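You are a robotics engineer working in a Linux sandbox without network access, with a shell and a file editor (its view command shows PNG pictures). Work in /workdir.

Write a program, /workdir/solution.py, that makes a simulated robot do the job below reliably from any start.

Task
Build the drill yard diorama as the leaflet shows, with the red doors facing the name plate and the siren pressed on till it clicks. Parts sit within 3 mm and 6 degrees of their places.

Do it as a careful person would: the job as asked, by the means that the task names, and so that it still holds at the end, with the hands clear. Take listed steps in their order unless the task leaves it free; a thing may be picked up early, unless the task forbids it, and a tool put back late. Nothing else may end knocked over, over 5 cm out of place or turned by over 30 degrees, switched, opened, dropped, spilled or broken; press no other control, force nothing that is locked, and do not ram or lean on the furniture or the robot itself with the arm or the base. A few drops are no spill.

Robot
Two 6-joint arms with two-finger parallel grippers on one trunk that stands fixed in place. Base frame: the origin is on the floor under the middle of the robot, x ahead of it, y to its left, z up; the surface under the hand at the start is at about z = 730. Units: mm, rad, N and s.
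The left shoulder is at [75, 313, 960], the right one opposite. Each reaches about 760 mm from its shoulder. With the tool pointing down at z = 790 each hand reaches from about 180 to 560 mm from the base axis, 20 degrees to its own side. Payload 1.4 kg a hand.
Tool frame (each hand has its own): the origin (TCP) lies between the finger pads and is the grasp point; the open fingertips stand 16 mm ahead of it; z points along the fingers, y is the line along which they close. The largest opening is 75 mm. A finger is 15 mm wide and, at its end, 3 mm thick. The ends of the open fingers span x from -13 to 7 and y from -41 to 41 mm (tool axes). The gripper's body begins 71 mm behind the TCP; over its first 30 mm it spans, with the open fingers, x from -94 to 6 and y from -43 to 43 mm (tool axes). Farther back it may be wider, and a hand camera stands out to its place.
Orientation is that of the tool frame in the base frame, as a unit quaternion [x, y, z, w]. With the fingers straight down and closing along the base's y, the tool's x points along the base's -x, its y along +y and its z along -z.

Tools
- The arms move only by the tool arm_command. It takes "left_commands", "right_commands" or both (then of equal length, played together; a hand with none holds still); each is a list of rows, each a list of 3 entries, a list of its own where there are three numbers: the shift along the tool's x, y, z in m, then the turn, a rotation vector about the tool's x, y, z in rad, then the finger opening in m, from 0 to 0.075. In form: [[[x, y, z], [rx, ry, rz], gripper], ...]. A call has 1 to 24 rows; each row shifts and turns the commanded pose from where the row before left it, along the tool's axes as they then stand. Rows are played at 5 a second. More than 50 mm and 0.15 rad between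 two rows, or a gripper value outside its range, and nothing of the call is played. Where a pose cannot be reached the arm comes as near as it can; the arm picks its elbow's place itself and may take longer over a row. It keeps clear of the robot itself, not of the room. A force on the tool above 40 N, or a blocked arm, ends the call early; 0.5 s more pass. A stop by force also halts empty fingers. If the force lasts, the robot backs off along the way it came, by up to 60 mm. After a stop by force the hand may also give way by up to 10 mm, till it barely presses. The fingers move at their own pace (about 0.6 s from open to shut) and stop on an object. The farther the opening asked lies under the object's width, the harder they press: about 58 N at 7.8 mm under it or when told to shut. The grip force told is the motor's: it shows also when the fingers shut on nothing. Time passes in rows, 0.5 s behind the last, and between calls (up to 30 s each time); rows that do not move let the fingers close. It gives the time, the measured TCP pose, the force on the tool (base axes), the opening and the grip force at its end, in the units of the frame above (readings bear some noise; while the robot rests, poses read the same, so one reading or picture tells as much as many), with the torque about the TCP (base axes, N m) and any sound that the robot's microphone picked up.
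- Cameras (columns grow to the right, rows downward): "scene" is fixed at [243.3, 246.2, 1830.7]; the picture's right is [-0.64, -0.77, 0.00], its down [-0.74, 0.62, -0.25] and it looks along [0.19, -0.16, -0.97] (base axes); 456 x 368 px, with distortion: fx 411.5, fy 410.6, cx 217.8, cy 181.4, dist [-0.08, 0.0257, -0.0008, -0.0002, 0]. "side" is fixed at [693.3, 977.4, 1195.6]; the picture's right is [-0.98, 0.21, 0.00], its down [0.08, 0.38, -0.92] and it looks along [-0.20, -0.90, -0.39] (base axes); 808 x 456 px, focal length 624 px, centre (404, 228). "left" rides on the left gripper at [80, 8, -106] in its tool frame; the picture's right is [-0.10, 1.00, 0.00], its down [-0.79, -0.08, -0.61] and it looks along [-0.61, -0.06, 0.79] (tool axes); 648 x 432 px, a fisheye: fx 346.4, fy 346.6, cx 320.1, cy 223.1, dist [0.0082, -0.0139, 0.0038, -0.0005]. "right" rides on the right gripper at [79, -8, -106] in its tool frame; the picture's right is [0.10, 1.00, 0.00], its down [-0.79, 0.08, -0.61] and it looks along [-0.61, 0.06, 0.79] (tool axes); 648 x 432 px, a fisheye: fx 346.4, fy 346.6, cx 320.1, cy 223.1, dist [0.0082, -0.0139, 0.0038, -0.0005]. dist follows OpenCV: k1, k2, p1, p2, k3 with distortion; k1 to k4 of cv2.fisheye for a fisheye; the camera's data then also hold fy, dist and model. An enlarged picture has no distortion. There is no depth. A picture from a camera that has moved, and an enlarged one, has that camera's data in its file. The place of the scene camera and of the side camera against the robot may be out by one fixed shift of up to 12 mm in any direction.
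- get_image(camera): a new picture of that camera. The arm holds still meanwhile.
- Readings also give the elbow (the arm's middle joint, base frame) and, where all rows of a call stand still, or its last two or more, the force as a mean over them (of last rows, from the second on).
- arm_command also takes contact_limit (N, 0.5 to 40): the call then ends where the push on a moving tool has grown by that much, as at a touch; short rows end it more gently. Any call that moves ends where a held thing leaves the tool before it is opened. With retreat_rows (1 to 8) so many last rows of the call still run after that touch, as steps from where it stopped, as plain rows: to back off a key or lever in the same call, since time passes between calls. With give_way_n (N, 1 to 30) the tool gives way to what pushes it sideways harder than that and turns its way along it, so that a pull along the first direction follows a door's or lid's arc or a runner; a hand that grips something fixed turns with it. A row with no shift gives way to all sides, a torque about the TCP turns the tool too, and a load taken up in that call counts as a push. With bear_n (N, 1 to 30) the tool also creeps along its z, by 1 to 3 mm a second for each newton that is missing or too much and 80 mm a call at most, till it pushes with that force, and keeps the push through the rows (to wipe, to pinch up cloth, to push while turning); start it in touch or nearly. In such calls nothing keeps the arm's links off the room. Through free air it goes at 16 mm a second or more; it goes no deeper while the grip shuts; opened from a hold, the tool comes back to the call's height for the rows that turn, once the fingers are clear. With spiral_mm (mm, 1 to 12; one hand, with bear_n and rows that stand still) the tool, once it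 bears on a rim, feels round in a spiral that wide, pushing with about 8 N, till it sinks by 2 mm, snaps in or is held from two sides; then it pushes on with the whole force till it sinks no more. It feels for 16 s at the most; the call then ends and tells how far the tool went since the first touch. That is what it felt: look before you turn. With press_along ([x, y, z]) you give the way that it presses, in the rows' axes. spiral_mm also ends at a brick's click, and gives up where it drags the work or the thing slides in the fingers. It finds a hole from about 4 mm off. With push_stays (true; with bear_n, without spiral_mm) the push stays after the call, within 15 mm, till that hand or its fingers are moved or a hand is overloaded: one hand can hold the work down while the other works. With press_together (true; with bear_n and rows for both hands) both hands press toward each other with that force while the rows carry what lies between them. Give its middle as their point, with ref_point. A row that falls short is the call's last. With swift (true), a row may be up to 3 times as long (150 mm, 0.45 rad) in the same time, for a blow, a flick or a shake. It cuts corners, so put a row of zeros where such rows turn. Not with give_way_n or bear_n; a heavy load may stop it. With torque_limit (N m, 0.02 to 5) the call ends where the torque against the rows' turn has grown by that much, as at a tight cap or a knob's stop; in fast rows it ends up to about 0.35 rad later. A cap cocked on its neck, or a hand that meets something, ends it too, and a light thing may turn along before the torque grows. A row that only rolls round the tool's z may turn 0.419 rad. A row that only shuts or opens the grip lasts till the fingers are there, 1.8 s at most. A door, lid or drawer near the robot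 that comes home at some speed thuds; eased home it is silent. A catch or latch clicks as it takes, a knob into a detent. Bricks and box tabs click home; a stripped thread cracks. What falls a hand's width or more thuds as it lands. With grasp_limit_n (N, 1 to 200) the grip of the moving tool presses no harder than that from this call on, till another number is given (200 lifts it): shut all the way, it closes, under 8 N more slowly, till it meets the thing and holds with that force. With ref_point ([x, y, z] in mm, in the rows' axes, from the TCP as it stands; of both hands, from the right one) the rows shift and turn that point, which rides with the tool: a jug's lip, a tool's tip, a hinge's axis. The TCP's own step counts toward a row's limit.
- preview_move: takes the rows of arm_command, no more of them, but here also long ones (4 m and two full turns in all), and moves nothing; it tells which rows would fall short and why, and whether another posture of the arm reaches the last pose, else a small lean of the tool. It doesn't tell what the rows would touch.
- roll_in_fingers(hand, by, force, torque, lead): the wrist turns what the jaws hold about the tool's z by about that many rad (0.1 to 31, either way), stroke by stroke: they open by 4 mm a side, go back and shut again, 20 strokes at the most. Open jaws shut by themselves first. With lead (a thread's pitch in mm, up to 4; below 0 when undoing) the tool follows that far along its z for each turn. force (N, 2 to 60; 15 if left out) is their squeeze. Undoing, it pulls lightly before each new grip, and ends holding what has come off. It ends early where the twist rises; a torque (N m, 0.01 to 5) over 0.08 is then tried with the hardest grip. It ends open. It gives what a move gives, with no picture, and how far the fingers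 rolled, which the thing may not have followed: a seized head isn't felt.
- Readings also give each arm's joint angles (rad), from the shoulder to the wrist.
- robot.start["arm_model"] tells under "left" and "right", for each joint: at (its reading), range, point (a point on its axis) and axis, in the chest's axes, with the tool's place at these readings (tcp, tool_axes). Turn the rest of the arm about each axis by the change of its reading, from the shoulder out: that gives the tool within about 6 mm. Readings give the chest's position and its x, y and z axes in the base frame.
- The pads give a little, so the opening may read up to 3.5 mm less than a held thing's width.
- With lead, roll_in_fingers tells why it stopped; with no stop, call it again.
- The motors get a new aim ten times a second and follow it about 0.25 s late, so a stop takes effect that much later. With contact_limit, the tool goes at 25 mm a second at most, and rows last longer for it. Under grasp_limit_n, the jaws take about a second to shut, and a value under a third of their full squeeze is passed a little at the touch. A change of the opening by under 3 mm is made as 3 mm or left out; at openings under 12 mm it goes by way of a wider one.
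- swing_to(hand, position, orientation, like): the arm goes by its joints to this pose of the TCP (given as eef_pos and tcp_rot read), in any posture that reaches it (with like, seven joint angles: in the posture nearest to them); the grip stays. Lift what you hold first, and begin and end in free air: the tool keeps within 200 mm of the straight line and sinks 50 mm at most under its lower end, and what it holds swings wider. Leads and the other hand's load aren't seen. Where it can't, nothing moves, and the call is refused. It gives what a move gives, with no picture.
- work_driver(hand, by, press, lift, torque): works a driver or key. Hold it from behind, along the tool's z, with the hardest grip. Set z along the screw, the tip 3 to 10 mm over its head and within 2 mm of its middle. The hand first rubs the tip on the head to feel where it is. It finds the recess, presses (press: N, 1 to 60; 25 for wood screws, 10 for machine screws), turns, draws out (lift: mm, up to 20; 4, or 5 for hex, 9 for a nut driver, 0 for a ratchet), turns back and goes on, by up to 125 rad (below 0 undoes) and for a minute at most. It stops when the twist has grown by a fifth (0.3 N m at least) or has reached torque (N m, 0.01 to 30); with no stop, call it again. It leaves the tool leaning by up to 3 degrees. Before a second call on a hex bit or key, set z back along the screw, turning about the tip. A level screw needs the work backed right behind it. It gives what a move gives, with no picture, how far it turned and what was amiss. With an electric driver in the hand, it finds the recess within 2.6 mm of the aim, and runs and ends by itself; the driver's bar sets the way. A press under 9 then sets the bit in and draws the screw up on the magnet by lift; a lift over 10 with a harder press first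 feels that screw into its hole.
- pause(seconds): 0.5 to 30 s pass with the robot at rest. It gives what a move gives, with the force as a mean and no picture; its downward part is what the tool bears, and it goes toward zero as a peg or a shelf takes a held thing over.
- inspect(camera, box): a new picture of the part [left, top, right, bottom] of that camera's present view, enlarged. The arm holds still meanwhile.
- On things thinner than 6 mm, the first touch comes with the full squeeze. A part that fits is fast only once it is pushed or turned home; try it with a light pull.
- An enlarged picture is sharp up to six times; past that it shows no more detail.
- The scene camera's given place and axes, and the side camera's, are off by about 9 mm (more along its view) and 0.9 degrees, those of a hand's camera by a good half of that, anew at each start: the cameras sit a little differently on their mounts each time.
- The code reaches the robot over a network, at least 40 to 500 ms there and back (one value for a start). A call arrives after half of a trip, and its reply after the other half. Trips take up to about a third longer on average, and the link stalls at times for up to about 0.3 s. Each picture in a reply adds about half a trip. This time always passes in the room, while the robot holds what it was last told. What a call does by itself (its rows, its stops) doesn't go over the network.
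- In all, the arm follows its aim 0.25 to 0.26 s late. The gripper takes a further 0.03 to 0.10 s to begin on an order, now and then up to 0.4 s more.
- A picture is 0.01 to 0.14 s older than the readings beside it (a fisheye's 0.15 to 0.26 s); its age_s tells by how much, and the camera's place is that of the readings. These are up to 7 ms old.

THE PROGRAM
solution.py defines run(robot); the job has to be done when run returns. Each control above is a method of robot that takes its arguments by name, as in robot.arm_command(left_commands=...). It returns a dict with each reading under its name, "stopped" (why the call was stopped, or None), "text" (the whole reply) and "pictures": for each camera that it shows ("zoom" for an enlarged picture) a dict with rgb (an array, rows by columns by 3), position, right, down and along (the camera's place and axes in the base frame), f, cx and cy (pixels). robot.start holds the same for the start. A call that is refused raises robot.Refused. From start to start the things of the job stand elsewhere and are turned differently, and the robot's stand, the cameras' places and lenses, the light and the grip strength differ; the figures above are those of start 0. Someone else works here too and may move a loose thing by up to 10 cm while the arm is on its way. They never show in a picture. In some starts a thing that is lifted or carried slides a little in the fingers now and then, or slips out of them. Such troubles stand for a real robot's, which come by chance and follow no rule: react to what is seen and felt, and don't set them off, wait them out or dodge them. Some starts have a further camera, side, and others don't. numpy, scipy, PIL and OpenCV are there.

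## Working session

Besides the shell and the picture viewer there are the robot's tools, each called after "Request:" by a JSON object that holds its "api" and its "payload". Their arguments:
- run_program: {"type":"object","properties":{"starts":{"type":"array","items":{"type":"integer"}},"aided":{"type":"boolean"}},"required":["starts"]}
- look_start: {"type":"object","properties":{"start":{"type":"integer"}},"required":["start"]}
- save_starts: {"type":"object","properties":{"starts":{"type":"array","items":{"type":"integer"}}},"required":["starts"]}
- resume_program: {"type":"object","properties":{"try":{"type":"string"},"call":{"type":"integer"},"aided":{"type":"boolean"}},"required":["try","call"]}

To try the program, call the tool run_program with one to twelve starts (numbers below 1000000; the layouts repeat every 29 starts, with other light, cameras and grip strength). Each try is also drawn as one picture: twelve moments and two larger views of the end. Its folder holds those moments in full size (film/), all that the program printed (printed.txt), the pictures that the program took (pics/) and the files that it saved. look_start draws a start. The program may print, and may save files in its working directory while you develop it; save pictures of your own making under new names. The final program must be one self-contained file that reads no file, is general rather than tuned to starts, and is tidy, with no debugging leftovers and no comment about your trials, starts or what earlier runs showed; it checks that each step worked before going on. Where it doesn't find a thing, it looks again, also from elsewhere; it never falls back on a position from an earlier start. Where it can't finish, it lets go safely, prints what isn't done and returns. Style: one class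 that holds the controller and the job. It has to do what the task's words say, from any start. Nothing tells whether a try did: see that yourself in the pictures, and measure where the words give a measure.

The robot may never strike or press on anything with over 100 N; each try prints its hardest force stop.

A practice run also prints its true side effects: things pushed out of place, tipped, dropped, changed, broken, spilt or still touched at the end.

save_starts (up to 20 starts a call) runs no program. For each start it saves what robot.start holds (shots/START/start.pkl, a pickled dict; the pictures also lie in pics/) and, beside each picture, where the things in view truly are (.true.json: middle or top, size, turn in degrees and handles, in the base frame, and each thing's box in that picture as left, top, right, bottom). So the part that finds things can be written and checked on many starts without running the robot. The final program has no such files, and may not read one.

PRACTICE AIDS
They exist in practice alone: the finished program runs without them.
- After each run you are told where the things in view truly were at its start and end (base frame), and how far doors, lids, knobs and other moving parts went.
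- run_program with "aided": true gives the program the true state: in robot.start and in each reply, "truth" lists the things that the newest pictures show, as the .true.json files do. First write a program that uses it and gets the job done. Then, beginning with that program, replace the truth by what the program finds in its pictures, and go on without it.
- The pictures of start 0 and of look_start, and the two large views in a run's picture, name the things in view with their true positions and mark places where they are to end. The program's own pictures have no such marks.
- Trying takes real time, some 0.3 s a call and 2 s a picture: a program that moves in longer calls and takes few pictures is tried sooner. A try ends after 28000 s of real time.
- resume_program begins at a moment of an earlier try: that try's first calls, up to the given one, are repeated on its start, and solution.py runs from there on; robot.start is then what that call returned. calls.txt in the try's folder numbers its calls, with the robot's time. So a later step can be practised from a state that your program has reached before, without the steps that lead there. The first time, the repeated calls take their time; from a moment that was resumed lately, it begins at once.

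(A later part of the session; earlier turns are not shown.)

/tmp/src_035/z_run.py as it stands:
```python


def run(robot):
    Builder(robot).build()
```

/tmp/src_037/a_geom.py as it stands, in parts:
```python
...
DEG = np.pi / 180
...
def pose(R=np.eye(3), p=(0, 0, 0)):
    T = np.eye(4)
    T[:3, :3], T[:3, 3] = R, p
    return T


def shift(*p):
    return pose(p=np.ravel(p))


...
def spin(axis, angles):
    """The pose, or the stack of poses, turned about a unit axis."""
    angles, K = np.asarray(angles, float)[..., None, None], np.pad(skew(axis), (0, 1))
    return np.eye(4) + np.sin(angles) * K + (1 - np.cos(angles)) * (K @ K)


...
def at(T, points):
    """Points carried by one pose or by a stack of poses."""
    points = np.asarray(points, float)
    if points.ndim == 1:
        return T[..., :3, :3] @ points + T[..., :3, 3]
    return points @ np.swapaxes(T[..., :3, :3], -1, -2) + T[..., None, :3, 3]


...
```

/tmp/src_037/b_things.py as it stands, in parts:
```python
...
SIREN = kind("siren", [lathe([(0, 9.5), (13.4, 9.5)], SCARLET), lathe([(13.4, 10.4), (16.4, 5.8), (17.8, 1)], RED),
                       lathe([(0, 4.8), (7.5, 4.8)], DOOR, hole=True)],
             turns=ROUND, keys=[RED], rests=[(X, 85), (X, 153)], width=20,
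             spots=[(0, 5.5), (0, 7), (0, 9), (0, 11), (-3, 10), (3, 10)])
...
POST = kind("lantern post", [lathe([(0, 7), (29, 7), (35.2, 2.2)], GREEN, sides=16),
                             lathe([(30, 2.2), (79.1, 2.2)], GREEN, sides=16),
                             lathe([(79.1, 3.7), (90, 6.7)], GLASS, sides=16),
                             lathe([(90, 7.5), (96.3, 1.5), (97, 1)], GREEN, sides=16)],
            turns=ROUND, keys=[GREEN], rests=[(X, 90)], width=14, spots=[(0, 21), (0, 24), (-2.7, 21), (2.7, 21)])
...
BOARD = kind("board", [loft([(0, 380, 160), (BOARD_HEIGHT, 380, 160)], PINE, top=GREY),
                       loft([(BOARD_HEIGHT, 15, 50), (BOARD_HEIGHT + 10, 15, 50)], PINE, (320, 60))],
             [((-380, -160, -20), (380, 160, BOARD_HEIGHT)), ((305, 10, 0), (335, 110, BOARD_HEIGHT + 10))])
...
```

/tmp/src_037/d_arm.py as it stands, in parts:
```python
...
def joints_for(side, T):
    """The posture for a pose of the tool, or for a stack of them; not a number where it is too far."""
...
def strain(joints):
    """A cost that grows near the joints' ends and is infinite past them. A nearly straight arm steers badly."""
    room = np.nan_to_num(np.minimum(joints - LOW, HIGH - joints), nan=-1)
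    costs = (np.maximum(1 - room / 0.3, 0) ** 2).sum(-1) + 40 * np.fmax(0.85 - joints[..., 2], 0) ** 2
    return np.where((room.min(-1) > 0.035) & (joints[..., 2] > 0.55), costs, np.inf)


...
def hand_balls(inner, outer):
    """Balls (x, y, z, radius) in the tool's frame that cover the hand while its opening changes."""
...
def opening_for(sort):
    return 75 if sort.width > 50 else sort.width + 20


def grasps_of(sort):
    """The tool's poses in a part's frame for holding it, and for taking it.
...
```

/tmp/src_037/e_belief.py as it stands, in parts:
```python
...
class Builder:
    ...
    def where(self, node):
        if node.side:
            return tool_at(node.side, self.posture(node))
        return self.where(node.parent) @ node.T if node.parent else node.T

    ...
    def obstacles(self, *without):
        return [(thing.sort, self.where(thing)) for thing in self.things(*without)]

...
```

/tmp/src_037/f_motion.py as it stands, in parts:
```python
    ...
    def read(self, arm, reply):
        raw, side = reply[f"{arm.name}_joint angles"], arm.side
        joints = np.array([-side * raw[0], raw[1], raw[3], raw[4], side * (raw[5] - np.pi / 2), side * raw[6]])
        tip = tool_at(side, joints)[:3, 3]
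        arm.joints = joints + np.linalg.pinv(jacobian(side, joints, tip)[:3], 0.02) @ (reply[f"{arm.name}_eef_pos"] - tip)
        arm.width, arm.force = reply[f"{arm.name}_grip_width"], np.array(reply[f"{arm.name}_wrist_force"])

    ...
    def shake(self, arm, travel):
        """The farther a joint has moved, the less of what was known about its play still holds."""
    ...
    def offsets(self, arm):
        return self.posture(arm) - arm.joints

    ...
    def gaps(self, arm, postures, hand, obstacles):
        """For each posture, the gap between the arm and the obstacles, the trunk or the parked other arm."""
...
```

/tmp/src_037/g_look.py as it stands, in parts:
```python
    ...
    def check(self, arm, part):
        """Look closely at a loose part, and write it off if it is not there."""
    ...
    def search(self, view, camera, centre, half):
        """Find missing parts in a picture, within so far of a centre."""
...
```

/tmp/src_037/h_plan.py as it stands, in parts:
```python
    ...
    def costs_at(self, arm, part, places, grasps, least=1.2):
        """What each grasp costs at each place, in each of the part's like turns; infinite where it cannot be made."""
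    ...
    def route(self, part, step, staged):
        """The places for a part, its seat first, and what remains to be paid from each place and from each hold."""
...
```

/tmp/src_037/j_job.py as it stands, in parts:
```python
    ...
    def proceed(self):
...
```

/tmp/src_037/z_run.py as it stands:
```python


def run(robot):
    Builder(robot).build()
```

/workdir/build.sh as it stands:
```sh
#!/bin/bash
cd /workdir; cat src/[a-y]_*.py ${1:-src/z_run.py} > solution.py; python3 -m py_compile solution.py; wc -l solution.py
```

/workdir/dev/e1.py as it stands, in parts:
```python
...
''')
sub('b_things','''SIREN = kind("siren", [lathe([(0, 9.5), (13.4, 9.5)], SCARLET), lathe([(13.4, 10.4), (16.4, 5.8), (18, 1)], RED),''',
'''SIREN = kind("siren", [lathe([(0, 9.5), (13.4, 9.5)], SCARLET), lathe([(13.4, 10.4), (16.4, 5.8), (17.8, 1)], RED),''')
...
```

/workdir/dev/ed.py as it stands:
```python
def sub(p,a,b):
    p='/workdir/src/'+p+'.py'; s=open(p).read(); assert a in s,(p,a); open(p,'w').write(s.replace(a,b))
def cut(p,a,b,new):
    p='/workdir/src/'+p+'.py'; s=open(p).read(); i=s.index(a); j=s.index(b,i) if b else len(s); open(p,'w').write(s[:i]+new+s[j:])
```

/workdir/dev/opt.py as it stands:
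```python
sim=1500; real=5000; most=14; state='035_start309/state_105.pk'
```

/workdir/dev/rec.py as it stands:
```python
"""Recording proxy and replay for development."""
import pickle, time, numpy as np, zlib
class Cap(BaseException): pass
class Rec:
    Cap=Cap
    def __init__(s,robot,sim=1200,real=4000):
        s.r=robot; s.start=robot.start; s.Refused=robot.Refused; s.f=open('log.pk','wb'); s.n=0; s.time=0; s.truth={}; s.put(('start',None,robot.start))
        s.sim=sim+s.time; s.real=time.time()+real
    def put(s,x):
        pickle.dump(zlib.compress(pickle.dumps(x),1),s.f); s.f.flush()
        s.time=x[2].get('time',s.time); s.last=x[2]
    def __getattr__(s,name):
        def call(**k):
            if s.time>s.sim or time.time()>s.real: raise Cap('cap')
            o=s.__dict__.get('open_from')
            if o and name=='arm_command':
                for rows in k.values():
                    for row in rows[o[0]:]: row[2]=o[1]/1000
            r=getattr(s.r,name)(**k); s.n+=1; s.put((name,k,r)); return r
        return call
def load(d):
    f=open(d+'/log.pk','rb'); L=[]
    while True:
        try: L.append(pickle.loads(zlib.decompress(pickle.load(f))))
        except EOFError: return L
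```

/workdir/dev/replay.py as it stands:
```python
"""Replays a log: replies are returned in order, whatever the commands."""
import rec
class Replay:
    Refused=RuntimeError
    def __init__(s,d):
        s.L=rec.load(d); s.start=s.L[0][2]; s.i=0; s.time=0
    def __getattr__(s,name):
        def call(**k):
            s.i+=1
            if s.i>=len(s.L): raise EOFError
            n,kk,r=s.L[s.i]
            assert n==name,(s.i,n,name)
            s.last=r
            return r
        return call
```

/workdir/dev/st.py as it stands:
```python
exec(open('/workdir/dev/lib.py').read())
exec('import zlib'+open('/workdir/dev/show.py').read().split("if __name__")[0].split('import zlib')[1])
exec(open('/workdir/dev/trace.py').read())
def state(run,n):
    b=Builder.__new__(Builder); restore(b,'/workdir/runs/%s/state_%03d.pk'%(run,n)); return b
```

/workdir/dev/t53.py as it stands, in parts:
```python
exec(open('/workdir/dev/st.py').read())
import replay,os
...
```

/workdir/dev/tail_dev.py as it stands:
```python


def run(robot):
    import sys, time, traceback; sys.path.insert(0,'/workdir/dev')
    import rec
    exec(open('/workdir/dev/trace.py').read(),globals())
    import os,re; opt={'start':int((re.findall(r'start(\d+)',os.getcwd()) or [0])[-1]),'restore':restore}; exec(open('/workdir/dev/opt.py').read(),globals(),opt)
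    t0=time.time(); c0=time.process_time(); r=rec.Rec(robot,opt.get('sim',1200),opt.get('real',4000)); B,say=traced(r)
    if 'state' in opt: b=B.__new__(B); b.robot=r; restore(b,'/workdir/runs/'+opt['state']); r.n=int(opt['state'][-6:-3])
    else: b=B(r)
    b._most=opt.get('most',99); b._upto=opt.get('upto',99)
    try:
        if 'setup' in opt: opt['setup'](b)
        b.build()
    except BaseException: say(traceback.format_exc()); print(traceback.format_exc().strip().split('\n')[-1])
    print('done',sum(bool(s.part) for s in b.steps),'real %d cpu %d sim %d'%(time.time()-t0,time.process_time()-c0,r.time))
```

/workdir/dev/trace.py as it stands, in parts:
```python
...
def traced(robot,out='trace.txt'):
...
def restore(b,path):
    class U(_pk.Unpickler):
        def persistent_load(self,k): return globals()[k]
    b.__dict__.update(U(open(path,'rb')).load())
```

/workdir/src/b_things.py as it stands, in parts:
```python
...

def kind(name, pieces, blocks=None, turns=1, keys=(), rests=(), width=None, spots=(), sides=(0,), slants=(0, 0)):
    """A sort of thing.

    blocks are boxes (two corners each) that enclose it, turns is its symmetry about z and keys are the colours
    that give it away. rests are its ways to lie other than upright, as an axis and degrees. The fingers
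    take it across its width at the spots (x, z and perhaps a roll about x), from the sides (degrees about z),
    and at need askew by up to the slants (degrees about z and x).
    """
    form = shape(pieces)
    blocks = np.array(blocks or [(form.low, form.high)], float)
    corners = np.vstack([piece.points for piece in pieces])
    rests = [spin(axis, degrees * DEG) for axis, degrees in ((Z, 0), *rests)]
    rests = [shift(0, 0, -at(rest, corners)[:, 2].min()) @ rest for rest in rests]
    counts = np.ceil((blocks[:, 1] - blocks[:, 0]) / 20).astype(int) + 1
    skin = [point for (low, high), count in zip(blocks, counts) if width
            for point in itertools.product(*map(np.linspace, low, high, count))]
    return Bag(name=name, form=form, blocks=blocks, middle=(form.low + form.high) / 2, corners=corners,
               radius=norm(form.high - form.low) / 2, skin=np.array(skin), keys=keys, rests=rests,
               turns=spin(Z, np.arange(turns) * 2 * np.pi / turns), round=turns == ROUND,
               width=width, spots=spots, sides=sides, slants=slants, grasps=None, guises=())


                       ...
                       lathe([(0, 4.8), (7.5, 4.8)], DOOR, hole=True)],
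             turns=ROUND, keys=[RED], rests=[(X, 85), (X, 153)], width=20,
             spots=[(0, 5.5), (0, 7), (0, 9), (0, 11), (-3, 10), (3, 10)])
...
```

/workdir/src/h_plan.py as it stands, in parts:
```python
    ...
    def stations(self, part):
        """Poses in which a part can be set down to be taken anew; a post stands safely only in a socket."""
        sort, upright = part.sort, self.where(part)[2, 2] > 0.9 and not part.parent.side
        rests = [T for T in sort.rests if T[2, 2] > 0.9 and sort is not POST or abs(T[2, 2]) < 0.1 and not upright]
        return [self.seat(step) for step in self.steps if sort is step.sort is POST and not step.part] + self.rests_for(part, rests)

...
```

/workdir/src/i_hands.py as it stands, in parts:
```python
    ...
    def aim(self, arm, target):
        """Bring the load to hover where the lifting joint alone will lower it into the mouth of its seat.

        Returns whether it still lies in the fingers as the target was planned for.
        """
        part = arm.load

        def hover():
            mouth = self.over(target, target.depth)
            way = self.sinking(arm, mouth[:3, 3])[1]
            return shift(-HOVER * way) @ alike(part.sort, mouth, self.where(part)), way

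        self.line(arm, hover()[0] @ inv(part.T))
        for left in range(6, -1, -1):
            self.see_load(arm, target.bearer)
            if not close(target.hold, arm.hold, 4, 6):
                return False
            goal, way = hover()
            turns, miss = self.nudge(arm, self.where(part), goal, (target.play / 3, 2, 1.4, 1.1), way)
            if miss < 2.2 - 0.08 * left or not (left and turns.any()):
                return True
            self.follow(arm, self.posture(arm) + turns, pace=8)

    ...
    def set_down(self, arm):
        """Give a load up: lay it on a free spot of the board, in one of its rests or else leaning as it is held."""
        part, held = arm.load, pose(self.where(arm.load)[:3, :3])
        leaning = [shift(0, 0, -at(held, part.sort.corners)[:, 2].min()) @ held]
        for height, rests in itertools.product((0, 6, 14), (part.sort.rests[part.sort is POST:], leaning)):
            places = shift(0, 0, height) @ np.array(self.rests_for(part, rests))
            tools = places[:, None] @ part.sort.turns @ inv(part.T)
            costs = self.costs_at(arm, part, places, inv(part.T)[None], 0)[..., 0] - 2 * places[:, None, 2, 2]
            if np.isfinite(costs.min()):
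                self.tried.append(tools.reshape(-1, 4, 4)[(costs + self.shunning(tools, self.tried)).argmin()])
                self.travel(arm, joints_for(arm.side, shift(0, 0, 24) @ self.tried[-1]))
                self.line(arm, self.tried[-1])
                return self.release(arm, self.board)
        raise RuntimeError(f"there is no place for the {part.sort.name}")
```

```bash
cd /workdir; grep -n "siren\|TEST\|-> " runs/035_start302/trace.txt | grep -v " see \|reconsider\|plan_\|  pick siren" | sed -n '/SEATED roof deck/,$p;/TEST DROP siren/,$p' | uniq | head -50 | cut -c1-150; grep -n "TEST DROP" runs/035_start302/trace.txt | cut -c1-120; ls runs/035_start302/*.pk | tr '\n' ' ' | sed 's#runs/035_start302/##g'
```

```text
504:353   693   TEST DROP siren row 7 of 17 at [459.9 -34.8 909.1]
505:354   696   lose siren
508:355   697   grip 35 -> 34.9
510:356   699  seek siren
512:358   701   found ('siren', [522, -94, 740], 0.06)
515:358   701     -> right at [524.2 -85.8 739.7] pinch [ 0.  3. 10.] tilt 19 
519:362   721   shove siren siren
521:362   721      -> right [ 526.8 -101.3  739.1] [-0.7  0.8  0. ] 20 tilt 20 to [507.4 -79.1 739.1]
524:369   760    grip 75 -> 74.5
529:371   760   shove siren siren
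531:371   760      -> right [510.4 -84.7 738.6] [-0.2  1.   0. ] 20 tilt 20 to [504.8 -55.8 738.6]
534:378   801    grip 75 -> 74.5
539:380   801   shove siren siren
541:380   801      -> right [499.4 -60.2 739. ] [0.8 0.7 0. ] 20 tilt 20 to [521.8 -40.8 739. ]
544:387   840    grip 0 -> 0.0
549:389   840   shove siren siren
551:389   840      -> right [509.8 -63.  737.7] [-0.2  1.   0. ] 20 tilt 20 to [504.8 -33.8 737.7]
554:396   879    grip 0 -> 0.0
555:397   879    lose siren
556:397   879    found ('siren', [508, -53, 738], -1.0)
561:398   879   shove siren siren
563:398   879      -> right [507.1 -63.1 737.6] [0. 1. 0.] 20 tilt 20 to [508.1 -33.6 737.6]
566:405   918    grip 75 -> 74.9
571:407   918   shove siren siren
572:407   918   !! RuntimeError('no hand can take the siren to its place')
577:408   932   shove siren siren
578:408   932   !! RuntimeError('no hand can take the siren to its place')
583:409   943   shove siren siren
584:409   943   !! RuntimeError('no hand can take the siren to its place')
589:410   955   shove siren siren
590:410   955   !! RuntimeError('no hand can take the siren to its place')
595:411   966   shove siren siren
596:411   966   !! RuntimeError('no hand can take the siren to its place')
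601:412   978   shove siren siren
602:412   978   !! RuntimeError('no hand can take the siren to its place')
607:413   990   shove siren siren
608:413   990   !! RuntimeError('no hand can take the siren to its place')
613:414  1002   shove siren siren
614:414  1002   !! RuntimeError('no hand can take the siren to its place')
619:415  1014   shove siren siren
620:415  1014   !! RuntimeError('no hand can take the siren to its place')
27: 36    72   TEST DROP water butt row 3 of 11 at [ 368.8 -259.2  824.4]
120:100   186   TEST DROP pump house row 6 of 9 at [439.4  13.  861.1]
179:137   263   TEST DROP roof row 6 of 17 at [305.8  32.  896.2]
233:173   335   TEST DROP ground storey row 5 of 28 at [321.4 227.3 812.3]
291:215   425   TEST DROP window storey row 2 of 14 at [546.9 119.5 868.1]
312:229   460   TEST DROP window storey row 10 of 30 at [489.3 297.1 867.2]
428:303   597   TEST DROP roof deck row 9 of 26 at [246.4 161.  921.5]
504:353   693   TEST DROP siren row 7 of 17 at [459.9 -34.8 909.1]
log.pk state_026.pk state_041.pk state_064.pk state_092.pk state_106.pk state_108.pk state_128.pk state_142.pk state_163.pk state_178.pk state_180.pk state_184.pk state_206.pk state_220.pk state_234.pk state_236.pk state_259.pk state_272.pk state_274.pk state_295.pk state_308.pk state_319.pk state_341.pk state_358.pk state_371.pk state_380.pk state_389.pk state_398.pk state_407.pk state_408.pk state_409.pk state_410.pk state_411.pk state_412.pk state_413.pk state_414.pk state_415.pk trace.txt.pk 
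```

```bash
cd /workdir; sed -n 510,530p runs/035_start302/trace.txt | cut -c1-190; cat > dev/t54.py <<'EOF'
exec(open('/workdir/dev/st.py').read())
P=lambda *a: sys.stdout.write(" ".join(map(str,a))+"\n")
for n in map(int,sys.argv[2:]):
    b=state(sys.argv[1],n); part=next(p for p in b.parts if p.sort is SIREN); step=b.steps[7]
    T=b.where(part); P(n,'siren',T[:3,3].round(),T[:3,2].round(2),'base',b.where(b.base)[:3,3].round(),'low',at(T,SIREN.corners)[:,2].min().round(1),'board',b.where(b.board)[:3,3].round(1))
    g=grasps_of(SIREN)
    for arm in b.arms:
        here=b.costs_at(arm,part,T[None],g.takes)[0]
        ob=b.obstacles; b.obstacles=lambda *w:[(BOARD,b.where(b.board))]
        free=b.costs_at(arm,part,T[None],g.takes)[0]; del b.obstacles
        on=b.route(part,step,True).onward[b.arms.index(arm)]
        P('  ',arm.name,'finite here',np.isfinite(here).sum(),'without things',np.isfinite(free).sum(),'onward',np.isfinite(on).sum(),'both',np.isfinite(here+on[g.settled]).sum())
EOF
python3 dev/t54.py 035_start302 358 371 380 407; cd dev; python3 show.py 035_start302 358 361 406 cols=3 w=420
```

```text
356   699  seek siren
358   701   see left base 0.41/246 2.1mm 0.3d
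358   701   found ('siren', [522, -94, 740], 0.06)
358   701  pick siren siren
358   701   plan_pick siren siren 
358   701     -> right at [524.2 -85.8 739.7] pinch [ 0.  3. 10.] tilt 19 
361   721   see right base 0.46/239 1.7mm 0.1d; siren 0.40/95 2.7mm 13.2d
361   721   reconsider right siren
362   721   plan_pick siren siren 
362   721   shove siren siren
362   721    plan_shove siren siren
362   721      -> right [ 526.8 -101.3  739.1] [-0.7  0.8  0. ] 20 tilt 20 to [507.4 -79.1 739.1]
364   749    see right base 0.52/235 0.7mm 0.2d; siren 0.62/166 0.9mm 1.2d
364   749    reconsider right siren
369   760    grip 75 -> 74.5
370   760    see right base 0.48/234 1.1mm 0.2d; siren 0.62/165 3.4mm 0.8d
370   760    reconsider right siren
371   760  pick siren siren
371   760   plan_pick siren siren 
371   760   shove siren siren
371   760    plan_shove siren siren
358 siren [524. -86. 740.] [-0.24 -0.97  0.06] base [420.  59. 730.] low 730.2 board [419.3  58.7 720.7]
   left finite here 3 without things 14 onward 189 both 3Traceback (most recent call last):
  File "/workdir/dev/t54.py", line 11, in <module>
    on=b.route(part,step,True).onward[b.arms.index(arm)]
                                      ~~~~~~~~~~~~^^^^^
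ValueError: The truth value of an array with more than one element is ambiguous. Use a.any() or a.all()
```

View /tmp/s.png

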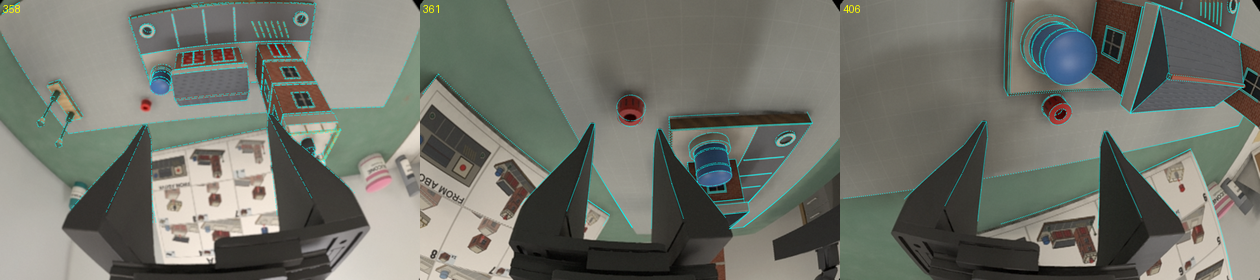

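```bash
cd /workdir; cat > dev/t54.py <<'EOF'
exec(open('/workdir/dev/st.py').read())
import replay,os
P=lambda *a: sys.stdout.write(" ".join(map(str,a))+"\n")
run,n=sys.argv[1],int(sys.argv[2])
r=replay.Replay('/workdir/runs/'+run); r.i=n; r.Cap=EOFError
type(r).n=property(lambda s:s.i)
os.chdir('/tmp'); B,say=traced(r,'/tmp/trace.txt'); b=B.__new__(B); b.robot=r; restore(b,'/workdir/runs/%s/state_%03d.pk'%(run,n))
def shove(b,part,step):
    T=b.where(part); P(r.i,'at',T[:3,3].round(),T[:3,2].round(2),'base',b.where(b.base)[:3,3].round(),'low',at(T,part.sort.corners)[:,2].min().round(1),'board',b.where(b.board)[:3,3].round(1))
    g=grasps_of(part.sort); route=b.route(part,step,True)
    for k,arm in enumerate(b.arms):
        here=b.costs_at(arm,part,T[None],g.takes)[0]
        tools=(T@part.sort.turns[:,None]@g.takes).reshape(-1,4,4); J=joints_for(arm.side,tools)
        ok=np.isfinite(strain(J-b.offsets(arm)))&(tools[:,2,2]<0.1)
        P('  ',arm.name,'reachable',ok.sum(),'finite here',np.isfinite(here).sum(),'onward',np.isfinite(route.onward[k]).sum(),'both',np.isfinite(here+route.onward[k][g.settled]).sum())
        hand=hand_balls(part.sort.width,opening_for(part.sort))
        for o in b.obstacles(part):
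            gg=b.gaps(arm,J[ok],hand,[o])
            if ok.any() and (gg<1.2).any(): P('      blocked by',o[0].name,(gg<1.2).sum(),'best',gg.max().round(1))
    raise SystemExit
B.shove=shove
b.proceed()
EOF
for n in 358 371 407; do python3 dev/t54.py 035_start302 $n 2>&1 | tail -20; done
```

```text
      blocked by table 284 best 16.5
      blocked by base 292 best 27.0
      blocked by water butt 269 best 24.7
      blocked by pump house 215 best 40.0
      blocked by roof 225 best 40.0
      blocked by window storey 67 best 40.0
      blocked by window storey 54 best 40.0
      blocked by ground storey 36 best 40.0
      blocked by roof deck 62 best 40.0
   right reachable 1114 finite here 391 onward 189 both 0
      blocked by board 416 best 10.2
      blocked by table 371 best 19.2
      blocked by base 246 best 34.4
      blocked by water butt 299 best 40.0
      blocked by pump house 266 best 40.0
      blocked by roof 313 best 40.0
      blocked by window storey 23 best 40.0
      blocked by ground storey 29 best 40.0
      blocked by lantern post 75 best 40.0
      blocked by lantern post 137 best 40.0
      blocked by water butt 374 best 13.6
      blocked by pump house 277 best 40.0
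      blocked by roof 300 best 40.0
      blocked by window storey 90 best 40.0
      blocked by window storey 66 best 40.0
      blocked by ground storey 54 best 40.0
      blocked by roof deck 78 best 40.0
   right reachable 1114 finite here 202 onward 189 both 0
      blocked by board 443 best 9.4
      blocked by table 367 best 18.4
      blocked by base 683 best 16.9
      blocked by water butt 446 best 33.1
      blocked by pump house 302 best 40.0
      blocked by roof 372 best 40.0
      blocked by window storey 39 best 40.0
      blocked by window storey 42 best 40.0
      blocked by ground storey 27 best 40.0
      blocked by roof deck 1 best 40.0
      blocked by lantern post 43 best 40.0
      blocked by lantern post 91 best 40.0
      blocked by base 604 best 7.9
      blocked by water butt 394 best 17.4
      blocked by pump house 565 best 12.4
      blocked by roof 608 best 27.1
      blocked by window storey 158 best 40.0
      blocked by window storey 158 best 40.0
      blocked by ground storey 153 best 40.0
      blocked by roof deck 171 best 40.0
   right reachable 908 finite here 13 onward 189 both 0
      blocked by board 421 best 9.6
      blocked by table 345 best 18.6
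      blocked by base 853 best 9.4
      blocked by water butt 691 best 21.3
      blocked by pump house 490 best 27.4
      blocked by roof 624 best 40.0
      blocked by window storey 112 best 40.0
      blocked by window storey 90 best 40.0
      blocked by ground storey 53 best 40.0
      blocked by roof deck 87 best 40.0
      blocked by lantern post 6 best 40.0
```

```bash
cd /workdir; cat > /tmp/p.py <<'EOF'
s=open('/workdir/dev/t54.py').read()
a=s.index("        hand=hand_balls"); z=s.index("    raise SystemExit")
s=s[:a]+'''        lean=lambda H: np.round(np.arctan2(H[...,0,2],-H[...,2,2])/DEG).astype(int)
        P('     here',sorted(set(lean(g.takes[np.isfinite(here).any(0)]).tolist())))
        P('     onward',sorted(set(lean(g.holds[np.isfinite(route.onward[k])]).tolist())))
        P('     all',sorted(set(lean(g.holds).tolist())))
    P('places',len(route.places),[(int(round(T[2,2]*100)),round(float(x),1)) for T,x in zip(route.places,route.remaining)][:30])
'''+s[z:]
open('/workdir/dev/t55.py','w').write(s)
EOF
python3 /tmp/p.py; python3 dev/t55.py 035_start302 358 2>&1 | tail -14 | cut -c1-600
```

```text
362 at [521. -94. 748.] [-0. -0. -1.] base [419.  59. 730.] low 730.2 board [419.3  58.7 720.7]
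   left reachable 407 finite here 25 onward 189 both 0
     here [-150, -142, -135]
     onward [-128, -120, -112, -105, -98, -90, -82, -75, -68, -60, -52, -45, -38, -30, -23, -15, -7, 0, 7, 15, 23, 30, 38, 45, 52, 60, 68, 75, 82, 90, 98, 105, 112, 120, 128, 135]
     all [-172, -165, -158, -150, -142, -135, -128, -120, -112, -105, -98, -90, -82, -75, -68, -60, -52, -45, -38, -30, -23, -15, -7, 0, 7, 15, 23, 30, 38, 45, 52, 60, 68, 75, 82, 90, 98, 105, 112, 120, 128, 135, 142, 150, 158, 165, 172, 180]
   right reachable 1114 finite here 391 onward 189 both 0
     here [-172, -165, -158, -150, -142, -135, 150, 158, 165, 172, 180]
     onward [-128, -120, -112, -105, -98, -90, -82, -75, -68, -60, -52, -45, -38, -30, -23, -15, -7, 0, 7, 15, 23, 30, 38, 45, 52, 60, 68, 75, 82, 90, 98, 105, 112, 120, 128, 135]
     all [-172, -165, -158, -150, -142, -135, -128, -120, -112, -105, -98, -90, -82, -75, -68, -60, -52, -45, -38, -30, -23, -15, -7, 0, 7, 15, 23, 30, 38, 45, 52, 60, 68, 75, 82, 90, 98, 105, 112, 120, 128, 135, 142, 150, 158, 165, 172, 180]
places 71 [(100, 0.0), (100, 8.1), (9, 22.6), (9, 22.4), (9, 21.4), (9, 26.0), (9, 26.1), (9, 23.7), (100, 9.2), (9, 22.9), (9, 28.3), (9, 27.0), (9, 27.0), (9, 24.1), (9, 26.9), (100, 12.1), (9, 30.6), (9, 29.9), (9, 27.3), (9, 30.2), (9, 26.1), (9, 25.4), (100, 9.8), (9, 22.9), (9, 29.1), (9, 27.5), (9, 26.2), (9, 30.7), (9, 29.6), (100, 13.6)]
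```

```bash
cd /workdir; for k in siren roof "roof deck" "pump house" storey "water butt" "lantern post"; do echo -n "$k: "; cat runs/0[23]*/trace.txt 2>/dev/null | grep "found ('$k'" | awk '$1+0>30' | sed 's/.*\], //; s/)//' | awk '{printf "%.1f\n",$1}' | sort -n | uniq -c | awk '{printf "%s×%s  ",$2,$1}'; echo; done; cat runs/0[23]*/trace.txt | grep "found ('siren'" | grep ', -0\.[5-9]\|, -1' | cut -c1-90
```

```text
siren: -1.0×1  -0.9×1  -0.7×1  0.1×3  1.0×19  
roof: -0.9×3  -0.8×2  -0.6×1  -0.1×3  -0.0×34  0.0×26  1.0×45  
roof deck: -0.8×1  0.1×2  1.0×22  
pump house: -1.0×2  -0.8×1  -0.0×2  0.0×2  0.1×1  0.9×2  1.0×26  
storey: 0.9×3  1.0×36  
water butt: -0.0×3  0.0×7  0.1×1  1.0×12  
lantern post: -0.2×3  -0.1×3  -0.0×5  0.0×11  0.1×1  0.2×2  0.6×1  0.7×1  0.9×1  1.0×19  
125   207   found ('siren', [400, -144, 743], 1.0)
471   749   found ('siren', [366, 73, 759], -0.65)
352   594   found ('siren', [389, -166, 744], 1.0)
397   680    found ('siren', [389, 203, 745], -0.92)
288   404   found ('siren', [298, -198, 743], 1.0)
226   352   found ('siren', [423, -149, 744], 0.1)
241   394   found ('siren', [409, -123, 743], 1.0)
397   879    found ('siren', [508, -53, 738], -1.0)
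272   511   found ('siren', [312, -131, 742], 1.0)
```

```bash
cd /workdir; cat > /tmp/e.py <<'EOF'
import sys; sys.path.insert(0,'/workdir/dev')
from ed import *
sub('b_things',"""def kind(name, pieces,""","""def landed(corners, T):
    \"\"\"The pose, turned as T is, in which some corners reach down to z = 0.\"\"\"
    return pose(T[:3, :3], Z * -(corners @ T[2, :3]).min())


def kind(name, pieces,""")
sub('b_things',"""    rests = [spin(axis, degrees * DEG) for axis, degrees in ((Z, 0), *rests)]
    rests = [shift(0, 0, -at(rest, corners)[:, 2].min()) @ rest for rest in rests]
""","""    rests = [landed(corners, spin(axis, degrees * DEG)) for axis, degrees in ((Z, 0), *rests)]
""")
sub('i_hands',"""        part, held = arm.load, pose(self.where(arm.load)[:3, :3])
        leaning = [shift(0, 0, -at(held, part.sort.corners)[:, 2].min()) @ held]
""","""        part = arm.load
        leaning = [landed(part.sort.corners, self.where(part))]
""")
sub('h_plan',"""        sort, upright = part.sort, self.where(part)[2, 2] > 0.9 and not part.parent.side
        rests = [T for T in sort.rests if T[2, 2] > 0.9 and sort is not POST or abs(T[2, 2]) < 0.1 and not upright]
""","""        sort, now = part.sort, self.where(part)
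        upright = now[2, 2] > 0.9 and not part.parent.side
        rests = [T for T in sort.rests if T[2, 2] > 0.9 and sort is not POST or abs(T[2, 2]) < 0.1 and not upright]
        if now[2, 2] < -0.8 and sort is not POST:  # upside down, it may first have to go where the hand has room to lean
            rests.append(landed(sort.corners, now))
""")
EOF
python3 /tmp/e.py; echo "sim=1700; real=5000; most=14; state='035_start302/state_358.pk'" > dev/opt.py; ./build.sh dev/tail_dev.py
```

```text
2075 solution.py
```

Request:
{"api": "resume_program", "payload": {"try": "035_start302", "call": 358}}

```text
start 302: the program ran to its end; ended at 2039 s after 501 calls; force stops 0; side effects: none; picture: runs/038_start302/film.png
truly, at the start (base frame, mm): tower ground storey middle [308.0, 255.0, 768.0], turned 89.0 degrees; tower window storey middle [543.0, 116.0, 768.0], turned -31.0 degrees; tower window storey middle [520.0, 421.0, 768.0], turned -169.0 degrees; tower roof deck middle [321.0, 370.0, 754.0], turned -59.0 degrees; model pump house middle [542.0, -79.0, 767.0], turned -85.0 degrees; pump house roof middle [243.0, -18.0, 751.0], turned 179.0 degrees; model water butt middle [328.0, -291.0, 758.0], turned -88.0 degrees; model lantern post middle [442.0, -267.0, 787.0], turned -90.0 degrees; model lantern post middle [502.0, -267.0, 787.0], turned -90.0 degrees; model siren middle [384.0, -171.0, 748.0], turned 28.0 degrees; diorama base middle [412.0, 53.0, 750.0], turned -90.0 degrees; diorama project board middle [412.0, 53.0, 739.0], turned -90.0 degrees
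truly, at the end (base frame, mm): tower ground storey middle [436.0, 125.0, 782.0], turned -90.0 degrees; tower window storey middle [436.0, 124.0, 832.0], turned -90.0 degrees; tower window storey middle [436.0, 124.0, 882.0], turned -180.0 degrees; tower roof deck middle [437.0, 124.0, 918.0], turned 90.0 degrees; model pump house middle [438.0, 25.0, 781.0], turned -90.0 degrees; pump house roof middle [438.0, 25.0, 814.0], turned -90.0 degrees; model water butt middle [446.0, -51.0, 772.0], turned 119.0 degrees; model lantern post middle [366.0, 161.0, 792.0], turned -103.0 degrees; model lantern post middle [367.0, -55.0, 793.0], turned 151.0 degrees; model siren middle [437.0, 124.0, 936.0], turned 178.0 degrees; diorama base middle [412.0, 53.0, 750.0], turned -90.0 degrees; diorama project board middle [412.0, 53.0, 739.0], turned -90.0 degrees
Setback: the left arm was stopped: stopped in row 17 (left hand): the held thing left the 
Setback: the left arm was stopped: stopped in row 23 (left hand): the held thing left the 
The diorama is built.
done 10 real 2279 cpu 636 sim 2038
```

```bash
cd /workdir; grep " -> \|SEATED\|!!\|found\|shove " runs/038_start302/trace.txt | cut -c1-130 | head -50
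```

```text
358   702     -> right at [524.2 -85.8 739.7] pinch [ 0.  3. 10.] tilt 19 
362   720     -> right at [520.7 -94.2 748.1] pinch [0.  0.  5.5] tilt 1 
371   761   grip 0 -> 18.7
374   762     -> board [ 332.6 -242.4  748.5] tilt 2
385   801    grip 40 -> 39.6
388   803     -> right at [ 331.6 -242.8  750.1] pinch [0.  0.  5.5] tilt 1 
395   839   grip 0 -> 18.0
398   841     -> board [ 332.4 -242.7  748.7] tilt 1
409   878    grip 40 -> 40.0
412   880     -> right at [ 334.5 -243.1  750.1] pinch [ 0.  -0.   5.5] tilt 1 
421   922   grip 0 -> 18.7
424   924     -> board [ 332.3 -242.8  748.8] tilt 1
435   963    grip 40 -> 39.6
438   965     -> right at [ 333.2 -244.4  748.9] pinch [0.  0.  5.5] tilt 1 
446  1008   grip 0 -> 18.4
449  1009     -> board [ 332.2 -242.9  748.9] tilt 1
460  1045    grip 40 -> 39.6
463  1047     -> right at [ 334.3 -243.1  750.3] pinch [ 0.  -0.   5.5] tilt 1 
471  1087   grip 0 -> 18.7
474  1088     -> board [ 332.4 -242.8  748.9] tilt 0
485  1124    grip 40 -> 39.6
488  1126     -> right at [ 332.9 -243.   749. ] pinch [0.  0.  5.5] tilt 44 
495  1166   grip 0 -> 18.7
498  1168     -> board [ 362.6 -138.4  748.6] tilt 28
513  1213    grip 40 -> 40.0
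516  1215     -> left at [ 361.3 -131.3  732.5] pinch [ 0. -0. 11.] tilt 14 
522  1233     -> right at [ 360.1 -128.2  749.2] pinch [0.  0.  5.5] tilt 49 
527  1267     -> right at [ 359.8 -127.6  748.9] pinch [0.  0.  5.5] tilt 37 
535  1308   grip 0 -> 18.7
538  1310     -> board [ 301.8 -109.9  749.6] tilt 28
550  1353    grip 40 -> 40.0
553  1354     -> right at [ 304.4 -105.6  749.6] pinch [-0.   0.   5.5] tilt 40 
556  1381     -> right at [ 304.6 -105.4  749.7] pinch [ 0.  -0.   5.5] tilt 1 
563  1417   grip 0 -> 18.4
566  1419     -> board [ 333.2 -243.3  749.4] tilt 1
577  1458    grip 40 -> 40.3
580  1460     -> right at [ 332.  -242.4  750.2] pinch [0.  0.  5.5] tilt 44 
588  1499   grip 0 -> 19.1
591  1501     -> board [ 301.9 -110.   749.7] tilt 29
606  1546    grip 40 -> 40.0
609  1548     -> right at [ 302.7 -110.9  749.7] pinch [0.  0.  5.5] tilt 1 
612  1575     -> left at [ 302.7 -110.4  750.4] pinch [-0.   0.   5.5] tilt 47 
621  1613   grip 0 -> 19.1
624  1615     -> board [297.3 212.  741.1] tilt 34
635  1652    grip 40 -> 40.0
638  1654     -> left at [296.  210.4 740.6] pinch [ 1.5 -2.6 10. ] tilt 35 
646  1684   grip 0 -> 19.4
649  1686     -> roof deck [444.3 129.7 918.1] tilt 50
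650  1693   !! RuntimeError('the left arm was stopped: stopped in row 17 (left hand): the held thing left the tool; the commanded 
651  1694   grip 35 -> 35.3
```

```bash
cd /workdir; cat > /tmp/e.py <<'EOF'
import sys; sys.path.insert(0,'/workdir/dev')
from ed import *
sub('h_plan',"""        if now[2, 2] < -0.8 and sort is not POST:  # upside down, it may first have to go where the hand has room to lean
            rests.append(landed(sort.corners, now))
""","""        if now[2, 2] < -0.3:  # upside down, it may have to go where the hand has room to lean, or be left to topple over
            rests += [T for T in sort.rests if T[2, 2] < -0.8] + [landed(sort.corners, spin(X, 112 * DEG))] * (sort is SIREN)
""")
sub('b_things',"rests=[(X, 85), (X, 153)]","rests=[(X, 85), (X, 180)]")
EOF
python3 /tmp/e.py; cat > dev/t56.py <<'EOF'
exec(open('/workdir/dev/st.py').read())
import replay,os,glob,re
P=lambda *a: (sys.stdout.write(" ".join(map(str,a))+"\n"),sys.stdout.flush())
os.chdir('/tmp')
class Stop(BaseException): pass
for d in sys.argv[1:]:
  for d in sorted(glob.glob('/workdir/runs/'+d)):
    L=open(d+'/trace.txt').read().split('\n')
    ns=[int(l.split()[0]) for l in L if re.search(r'\d  pick siren',l)]
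    for n in ns[:int(os.environ.get('K',1))]:
        if not os.path.exists(d+'/state_%03d.pk'%n): continue
        r=replay.Replay(d); r.i=n; r.Cap=EOFError; type(r).n=property(lambda s:s.i)
        B,say=traced(r,'/tmp/trace.txt'); b=B.__new__(B); b.robot=r; restore(b,d+'/state_%03d.pk'%n)
        part=next(p for p in b.parts if p.sort is SIREN)
        k=next(i for i in range(n+1,len(r.L)) if r.L[i][0]=='get_image')
        arm=next(a for a in b.arms if a.name==r.L[k][1]['camera'])
        for i in range(n+1,k):
            for a in b.arms:
                before=a.joints; b.read(a,r.L[i][2]); b.shake(a,abs(a.joints-before))
        r.i=k-1; rated=[]; old=b.rate
        def rate(*a,**kw):
            g=old(*a,**kw); rated.append(g); return g
        b.rate=rate
        try: b.check(arm,part)
        except Exception as e: P('   ',e)
        best=lambda f:max([g.merit for g in rated if f(g.T[2,2])] or [0])
        P(d[-12:],n,'now %.2f'%b.where(part)[2,2],'merit up %.1f lying %.1f down %.1f'%(best(lambda z:z>.7),best(lambda z:abs(z)<=.7),best(lambda z:z<-.7)))
EOF
timeout 550 python3 dev/t56.py '034_*' '032_*' 2>&1 | tail -30; K=4 python3 dev/t56.py 038_start302
```

```text
034_start263 202 now 1.00 merit up 8.3 lying 3.0 down 3.6
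034_start265 233 now 0.09 merit up 3.7 lying 12.7 down 4.4
034_start267 219 now 1.00 merit up 7.5 lying 2.9 down 3.6
034_start268 209 now 1.00 merit up 8.3 lying 3.3 down 4.6
034_start272 264 now 1.00 merit up 8.8 lying 3.0 down 4.5
034_start276 197 now 1.00 merit up 6.6 lying 2.7 down 3.9
034_start277 190 now 1.00 merit up 9.3 lying 3.4 down 4.9
034_start278 209 now 1.00 merit up 8.9 lying 3.5 down 4.3
    the siren is not where it was
034_start285 215 now 1.00 merit up 4.6 lying 2.9 down 3.7
034_start286 198 now 1.00 merit up 9.8 lying 3.9 down 4.3
034_start287 197 now 1.00 merit up 10.5 lying 3.6 down 4.5
034_start288 210 now 1.00 merit up 10.0 lying 3.6 down 4.6
032_start203 234 now 1.00 merit up 11.7 lying 4.3 down 5.3
032_start204 236 now 1.00 merit up 10.8 lying 3.7 down 4.6
032_start206 246 now 1.00 merit up 8.1 lying 3.7 down 5.0
032_start208 217 now 1.00 merit up 7.1 lying 2.1 down 4.2
032_start209 263 now 1.00 merit up 9.4 lying 3.0 down 4.1
032_start216 235 now 1.00 merit up 11.3 lying 2.8 down 10.3
032_start223 209 now 1.00 merit up 8.3 lying 3.1 down 3.5
032_start224 217 now 1.00 merit up 13.6 lying 3.8 down 6.3
032_start231 264 now 1.00 merit up 10.4 lying 3.8 down 4.4
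    the siren is not where it was
038_start302 358 now 0.06 merit up 0.0 lying 0.0 down 0.0
    the siren is not where it was
038_start302 388 now -0.00 merit up 0.0 lying 0.0 down 0.0
    the siren is not where it was
038_start302 412 now -1.00 merit up 0.0 lying 0.0 down 0.0
    the siren is not where it was
038_start302 438 now -1.00 merit up 0.0 lying 0.0 down 0.0
```

```bash
cd /workdir; sed -i 's/rests=\[(X, 85), (X, 180)\]/rests=[(X, 85), (X, 153)]/' src/b_things.py; python3 dev/t56.py 032_start216 032_start224 034_start285; K=6 python3 dev/t56.py 035_start302;  sed -i 's/rests=\[(X, 85), (X, 153)\]/rests=[(X, 85), (X, 180)]/' src/b_things.py; K=6 python3 dev/t56.py 035_start302; grep -n -A8 "235.*pick siren" runs/032_start216/trace.txt | cut -c1-150 | head -12; cd dev; python3 - <<'EOF'
import rec,numpy as np,cv2
out=[]
for d,n in (('032_start216',235),('034_start285',215),('035_start302',358),('035_start302',398)):
    L=rec.load('/workdir/runs/'+d); k=next(i for i in range(n+1,len(L)) if L[i][0]=='inspect')
    im=L[k][2]['pictures']['zoom']['rgb']; out.append(cv2.resize(np.asarray(im),(300,300)))
cv2.imwrite('/tmp/s.png',np.hstack(out)[...,::-1])
EOF
```

```text
032_start216 235 now 1.00 merit up 11.3 lying 2.7 down 10.3
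032_start224 217 now 1.00 merit up 13.6 lying 3.8 down 5.7
    the siren is not where it was
034_start285 215 now 1.00 merit up 4.6 lying 2.9 down 3.0
035_start302 341 now 1.00 merit up 7.3 lying 2.1 down 5.5
035_start302 358 now -1.00 merit up 5.4 lying 3.1 down 8.2
035_start302 371 now -1.00 merit up 1.9 lying 1.1 down 3.4
035_start302 380 now -0.97 merit up 10.2 lying 6.1 down 15.2
035_start302 389 now -0.97 merit up 7.5 lying 4.7 down 12.1
035_start302 398 now -1.00 merit up 2.1 lying 1.3 down 3.2
035_start302 341 now 1.00 merit up 7.3 lying 2.1 down 5.0
035_start302 358 now -1.00 merit up 5.4 lying 3.1 down 9.6
035_start302 371 now -1.00 merit up 1.7 lying 1.1 down 3.4
035_start302 380 now -0.97 merit up 10.2 lying 6.1 down 14.2
035_start302 389 now -0.97 merit up 7.5 lying 4.7 down 12.1
035_start302 398 now -1.00 merit up 2.1 lying 1.3 down 3.4
330:235   389  pick siren siren
331:235   389   plan_pick siren siren 
332-235   389     -> right at [319.7 -18.3 749.5] pinch [0.  0.  5.5] tilt 28 
333-239   411   see right base 0.41/250 1.2mm 0.6d; siren 0.57/166 3.7mm 20.3d
334-239   411   reconsider right siren
335-240   411   plan_pick siren siren 
336-240   411     -> left at [315.8 -17.1 733.5] pinch [ 0.  0. 11.] tilt 6 
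337-244   426   see left base 0.47/248 3.5mm 0.4d; siren 0.54/86 0.7mm 2.1d; NO window 0.63/27 0.0mm 0.0d
338-244   426   reconsider left siren
339-247   430   see left base 0.46/248 0.4mm 0.2d; siren 0.52/99 0.2mm 0.5d; NO pump h 0.58/85 0.2mm 0.0d
```

View /tmp/s.png

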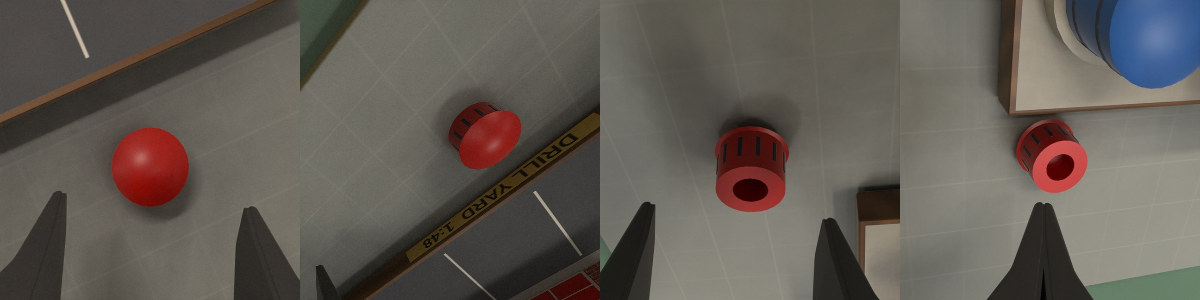

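```bash
cd /workdir; ./build.sh dev/tail_dev.py; cat dev/opt.py
```

```text
2075 solution.py
sim=1700; real=5000; most=14; state='035_start302/state_358.pk'
```

Request:
{"api": "resume_program", "payload": {"try": "035_start302", "call": 358}}

```text
start 302: the program ran to its end; ended at 1807 s after 329 calls; force stops 0; side effects: none; picture: runs/039_start302/film.png
truly, at the start (base frame, mm): tower ground storey middle [308.0, 255.0, 768.0], turned 89.0 degrees; tower window storey middle [543.0, 116.0, 768.0], turned -31.0 degrees; tower window storey middle [520.0, 421.0, 768.0], turned -169.0 degrees; tower roof deck middle [321.0, 370.0, 754.0], turned -59.0 degrees; model pump house middle [542.0, -79.0, 767.0], turned -85.0 degrees; pump house roof middle [243.0, -18.0, 751.0], turned 179.0 degrees; model water butt middle [328.0, -291.0, 758.0], turned -88.0 degrees; model lantern post middle [442.0, -267.0, 787.0], turned -90.0 degrees; model lantern post middle [502.0, -267.0, 787.0], turned -90.0 degrees; model siren middle [384.0, -171.0, 748.0], turned 28.0 degrees; diorama base middle [412.0, 53.0, 750.0], turned -90.0 degrees; diorama project board middle [412.0, 53.0, 739.0], turned -90.0 degrees
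truly, at the end (base frame, mm): tower ground storey middle [436.0, 125.0, 782.0], turned -90.0 degrees; tower window storey middle [435.0, 125.0, 832.0], turned -90.0 degrees; tower window storey middle [435.0, 124.0, 882.0], turned -180.0 degrees; tower roof deck middle [435.0, 124.0, 918.0], turned 90.0 degrees; model pump house middle [438.0, 25.0, 781.0], turned -90.0 degrees; pump house roof middle [438.0, 25.0, 814.0], turned -90.0 degrees; model water butt middle [446.0, -51.0, 772.0], turned 119.0 degrees; model lantern post middle [366.0, 161.0, 792.0], turned -103.0 degrees; model lantern post middle [366.0, -55.0, 792.0], turned 151.0 degrees; model siren middle [435.0, 124.0, 936.0], turned -120.0 degrees; diorama base middle [412.0, 53.0, 750.0], turned -90.0 degrees
Setback: the left arm was stopped: stopped in row 4 (left hand): the held thing left the t
Setback: the left arm was stopped: stopped in row 6 (left hand): the held thing left the t
The diorama is built.
done 10 real 2240 cpu 656 sim 1806
```

```bash
cd /workdir; grep " -> \|SEATED\|!!\|found\|shove " runs/039_start302/trace.txt | cut -c1-110 | head -30
```

```text
358   702     -> right at [524.2 -85.8 739.7] pinch [ 0.  3. 10.] tilt 19 
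362   721     -> left at [520.7 -93.9 747.8] pinch [0.  0.  5.5] tilt 37 
373   777   grip 0 -> 18.0
376   779     -> board [297.5 214.  745.8] tilt 32
379   815     -> board [297.7 230.5 746.1] tilt 32
397   875    grip 40 -> 40.3
400   877     -> left at [294.1 211.4 749.5] pinch [0.  0.  5.5] tilt 37 
408   926   grip 0 -> 19.4
411   928     -> board [298.  213.8 746.2] tilt 30
422   974    grip 40 -> 40.3
424   976    found ('siren', [298, 232, 741], 1.0)
425   976     -> left at [297.8 232.5 749.6] pinch [0.  0.  5.5] tilt 30 
432  1022   grip 0 -> 18.7
433  1025   !! RuntimeError('the left arm was stopped: stopped in row 4 (left hand): the held thing left the t
434  1026   grip 35 -> 34.9
437  1032   found ('siren', [302, 232, 741], 1.0)
437  1032     -> left at [302.  231.6 731.7] pinch [ 0.  0. 11.] tilt 9 
440  1039     -> left at [302.1 231.7 749.8] pinch [0.  0.  5.5] tilt 29 
447  1082   grip 0 -> 19.1
450  1084     -> board [298.1 230.4 746.5] tilt 39
462  1135    grip 40 -> 40.0
464  1137    found ('siren', [300, 211, 741], 1.0)
465  1137     -> left at [300.  212.1 749.9] pinch [0.  0.  5.5] tilt 29 
472  1185   grip 0 -> 19.1
475  1186     -> board [298.1 230.3 746.7] tilt 37
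487  1237    grip 40 -> 40.0
490  1239     -> left at [298.1 210.8 750.1] pinch [0.  0.  5.5] tilt 37 
497  1286   grip 0 -> 18.7
500  1288     -> board [298.2 213.8 746.8] tilt 31
511  1334    grip 40 -> 39.6
```

```bash
cd /workdir; grep " -> \|SEATED\|!!\|shove \| load " runs/039_start302/trace.txt | awk '/ load /{l=$0;next}{if(l&&/->.*at/)print l; l=""; print}' | cut -c1-110 | sed -n '18,60p'
```

```text
450  1084     -> board [298.1 230.4 746.5] tilt 39
462  1135    grip 40 -> 40.0
465  1137     -> left at [300.  212.1 749.9] pinch [0.  0.  5.5] tilt 29 
472  1185   grip 0 -> 19.1
475  1186     -> board [298.1 230.3 746.7] tilt 37
487  1237    grip 40 -> 40.0
490  1239     -> left at [298.1 210.8 750.1] pinch [0.  0.  5.5] tilt 37 
497  1286   grip 0 -> 18.7
500  1288     -> board [298.2 213.8 746.8] tilt 31
511  1334    grip 40 -> 39.6
514  1336     -> left at [297.1 227.  749.8] pinch [0.  0.  5.5] tilt 34 
518  1375     -> left at [297.3 226.2 749.7] pinch [0.  0.  5.5] tilt 40 
522  1415     -> left at [297.5 226.8 749.9] pinch [0.  0.  5.5] tilt 37 
530  1465   grip 0 -> 18.7
533  1466     -> board [351.  248.4 746.2] tilt 34
544  1515    grip 40 -> 40.0
547  1517     -> left at [342.3 246.  746.1] pinch [ 0.8 -2.9 10. ] tilt 19 
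550  1551     -> left at [345.2 247.2 741.4] pinch [ 0.8 -2.9 10. ] tilt 34 
557  1574   grip 0 -> 19.4
560  1576     -> roof deck [444.4 130.4 918.9] tilt 54
561  1588   !! RuntimeError('the left arm was stopped: stopped in row 6 (left hand): the held thing left the t
562  1590   grip 35 -> 34.9
565  1595     -> left at [376.9 251.9 731.4] pinch [0. 0. 9.] tilt 7 
568  1599     -> left at [371.2 247.  741.2] pinch [ 0.8  2.9 10. ] tilt 33 
574  1622   grip 0 -> 19.4
577  1623     -> roof deck [444.4 130.4 919. ] tilt 54
590  1653     grip 0 -> 18.7
598  1664    grip 40 -> 40.3
601  1666  SEATED siren
601  1666     -> right at [ 453.6 -261.9  730.5] pinch [ 0.  0. 24.] tilt 37 
608  1684   grip 0 -> 12.6
611  1686     -> base [372.8 166.  736.6] tilt 39
634  1719    grip 34 -> 33.8
636  1721  SEATED lantern post
636  1721     -> right at [ 513.5 -261.7  729.3] pinch [ 0.  0. 24.] tilt 15 
645  1741   grip 0 -> 13.0
648  1743     -> base [375.2 -50.2 736.1] tilt 15
675  1782    grip 34 -> 33.8
677  1784  SEATED lantern post
682  1798   SEATED lantern post
683  1798   SEATED lantern post
684  1798   SEATED siren
685  1798   SEATED roof
```

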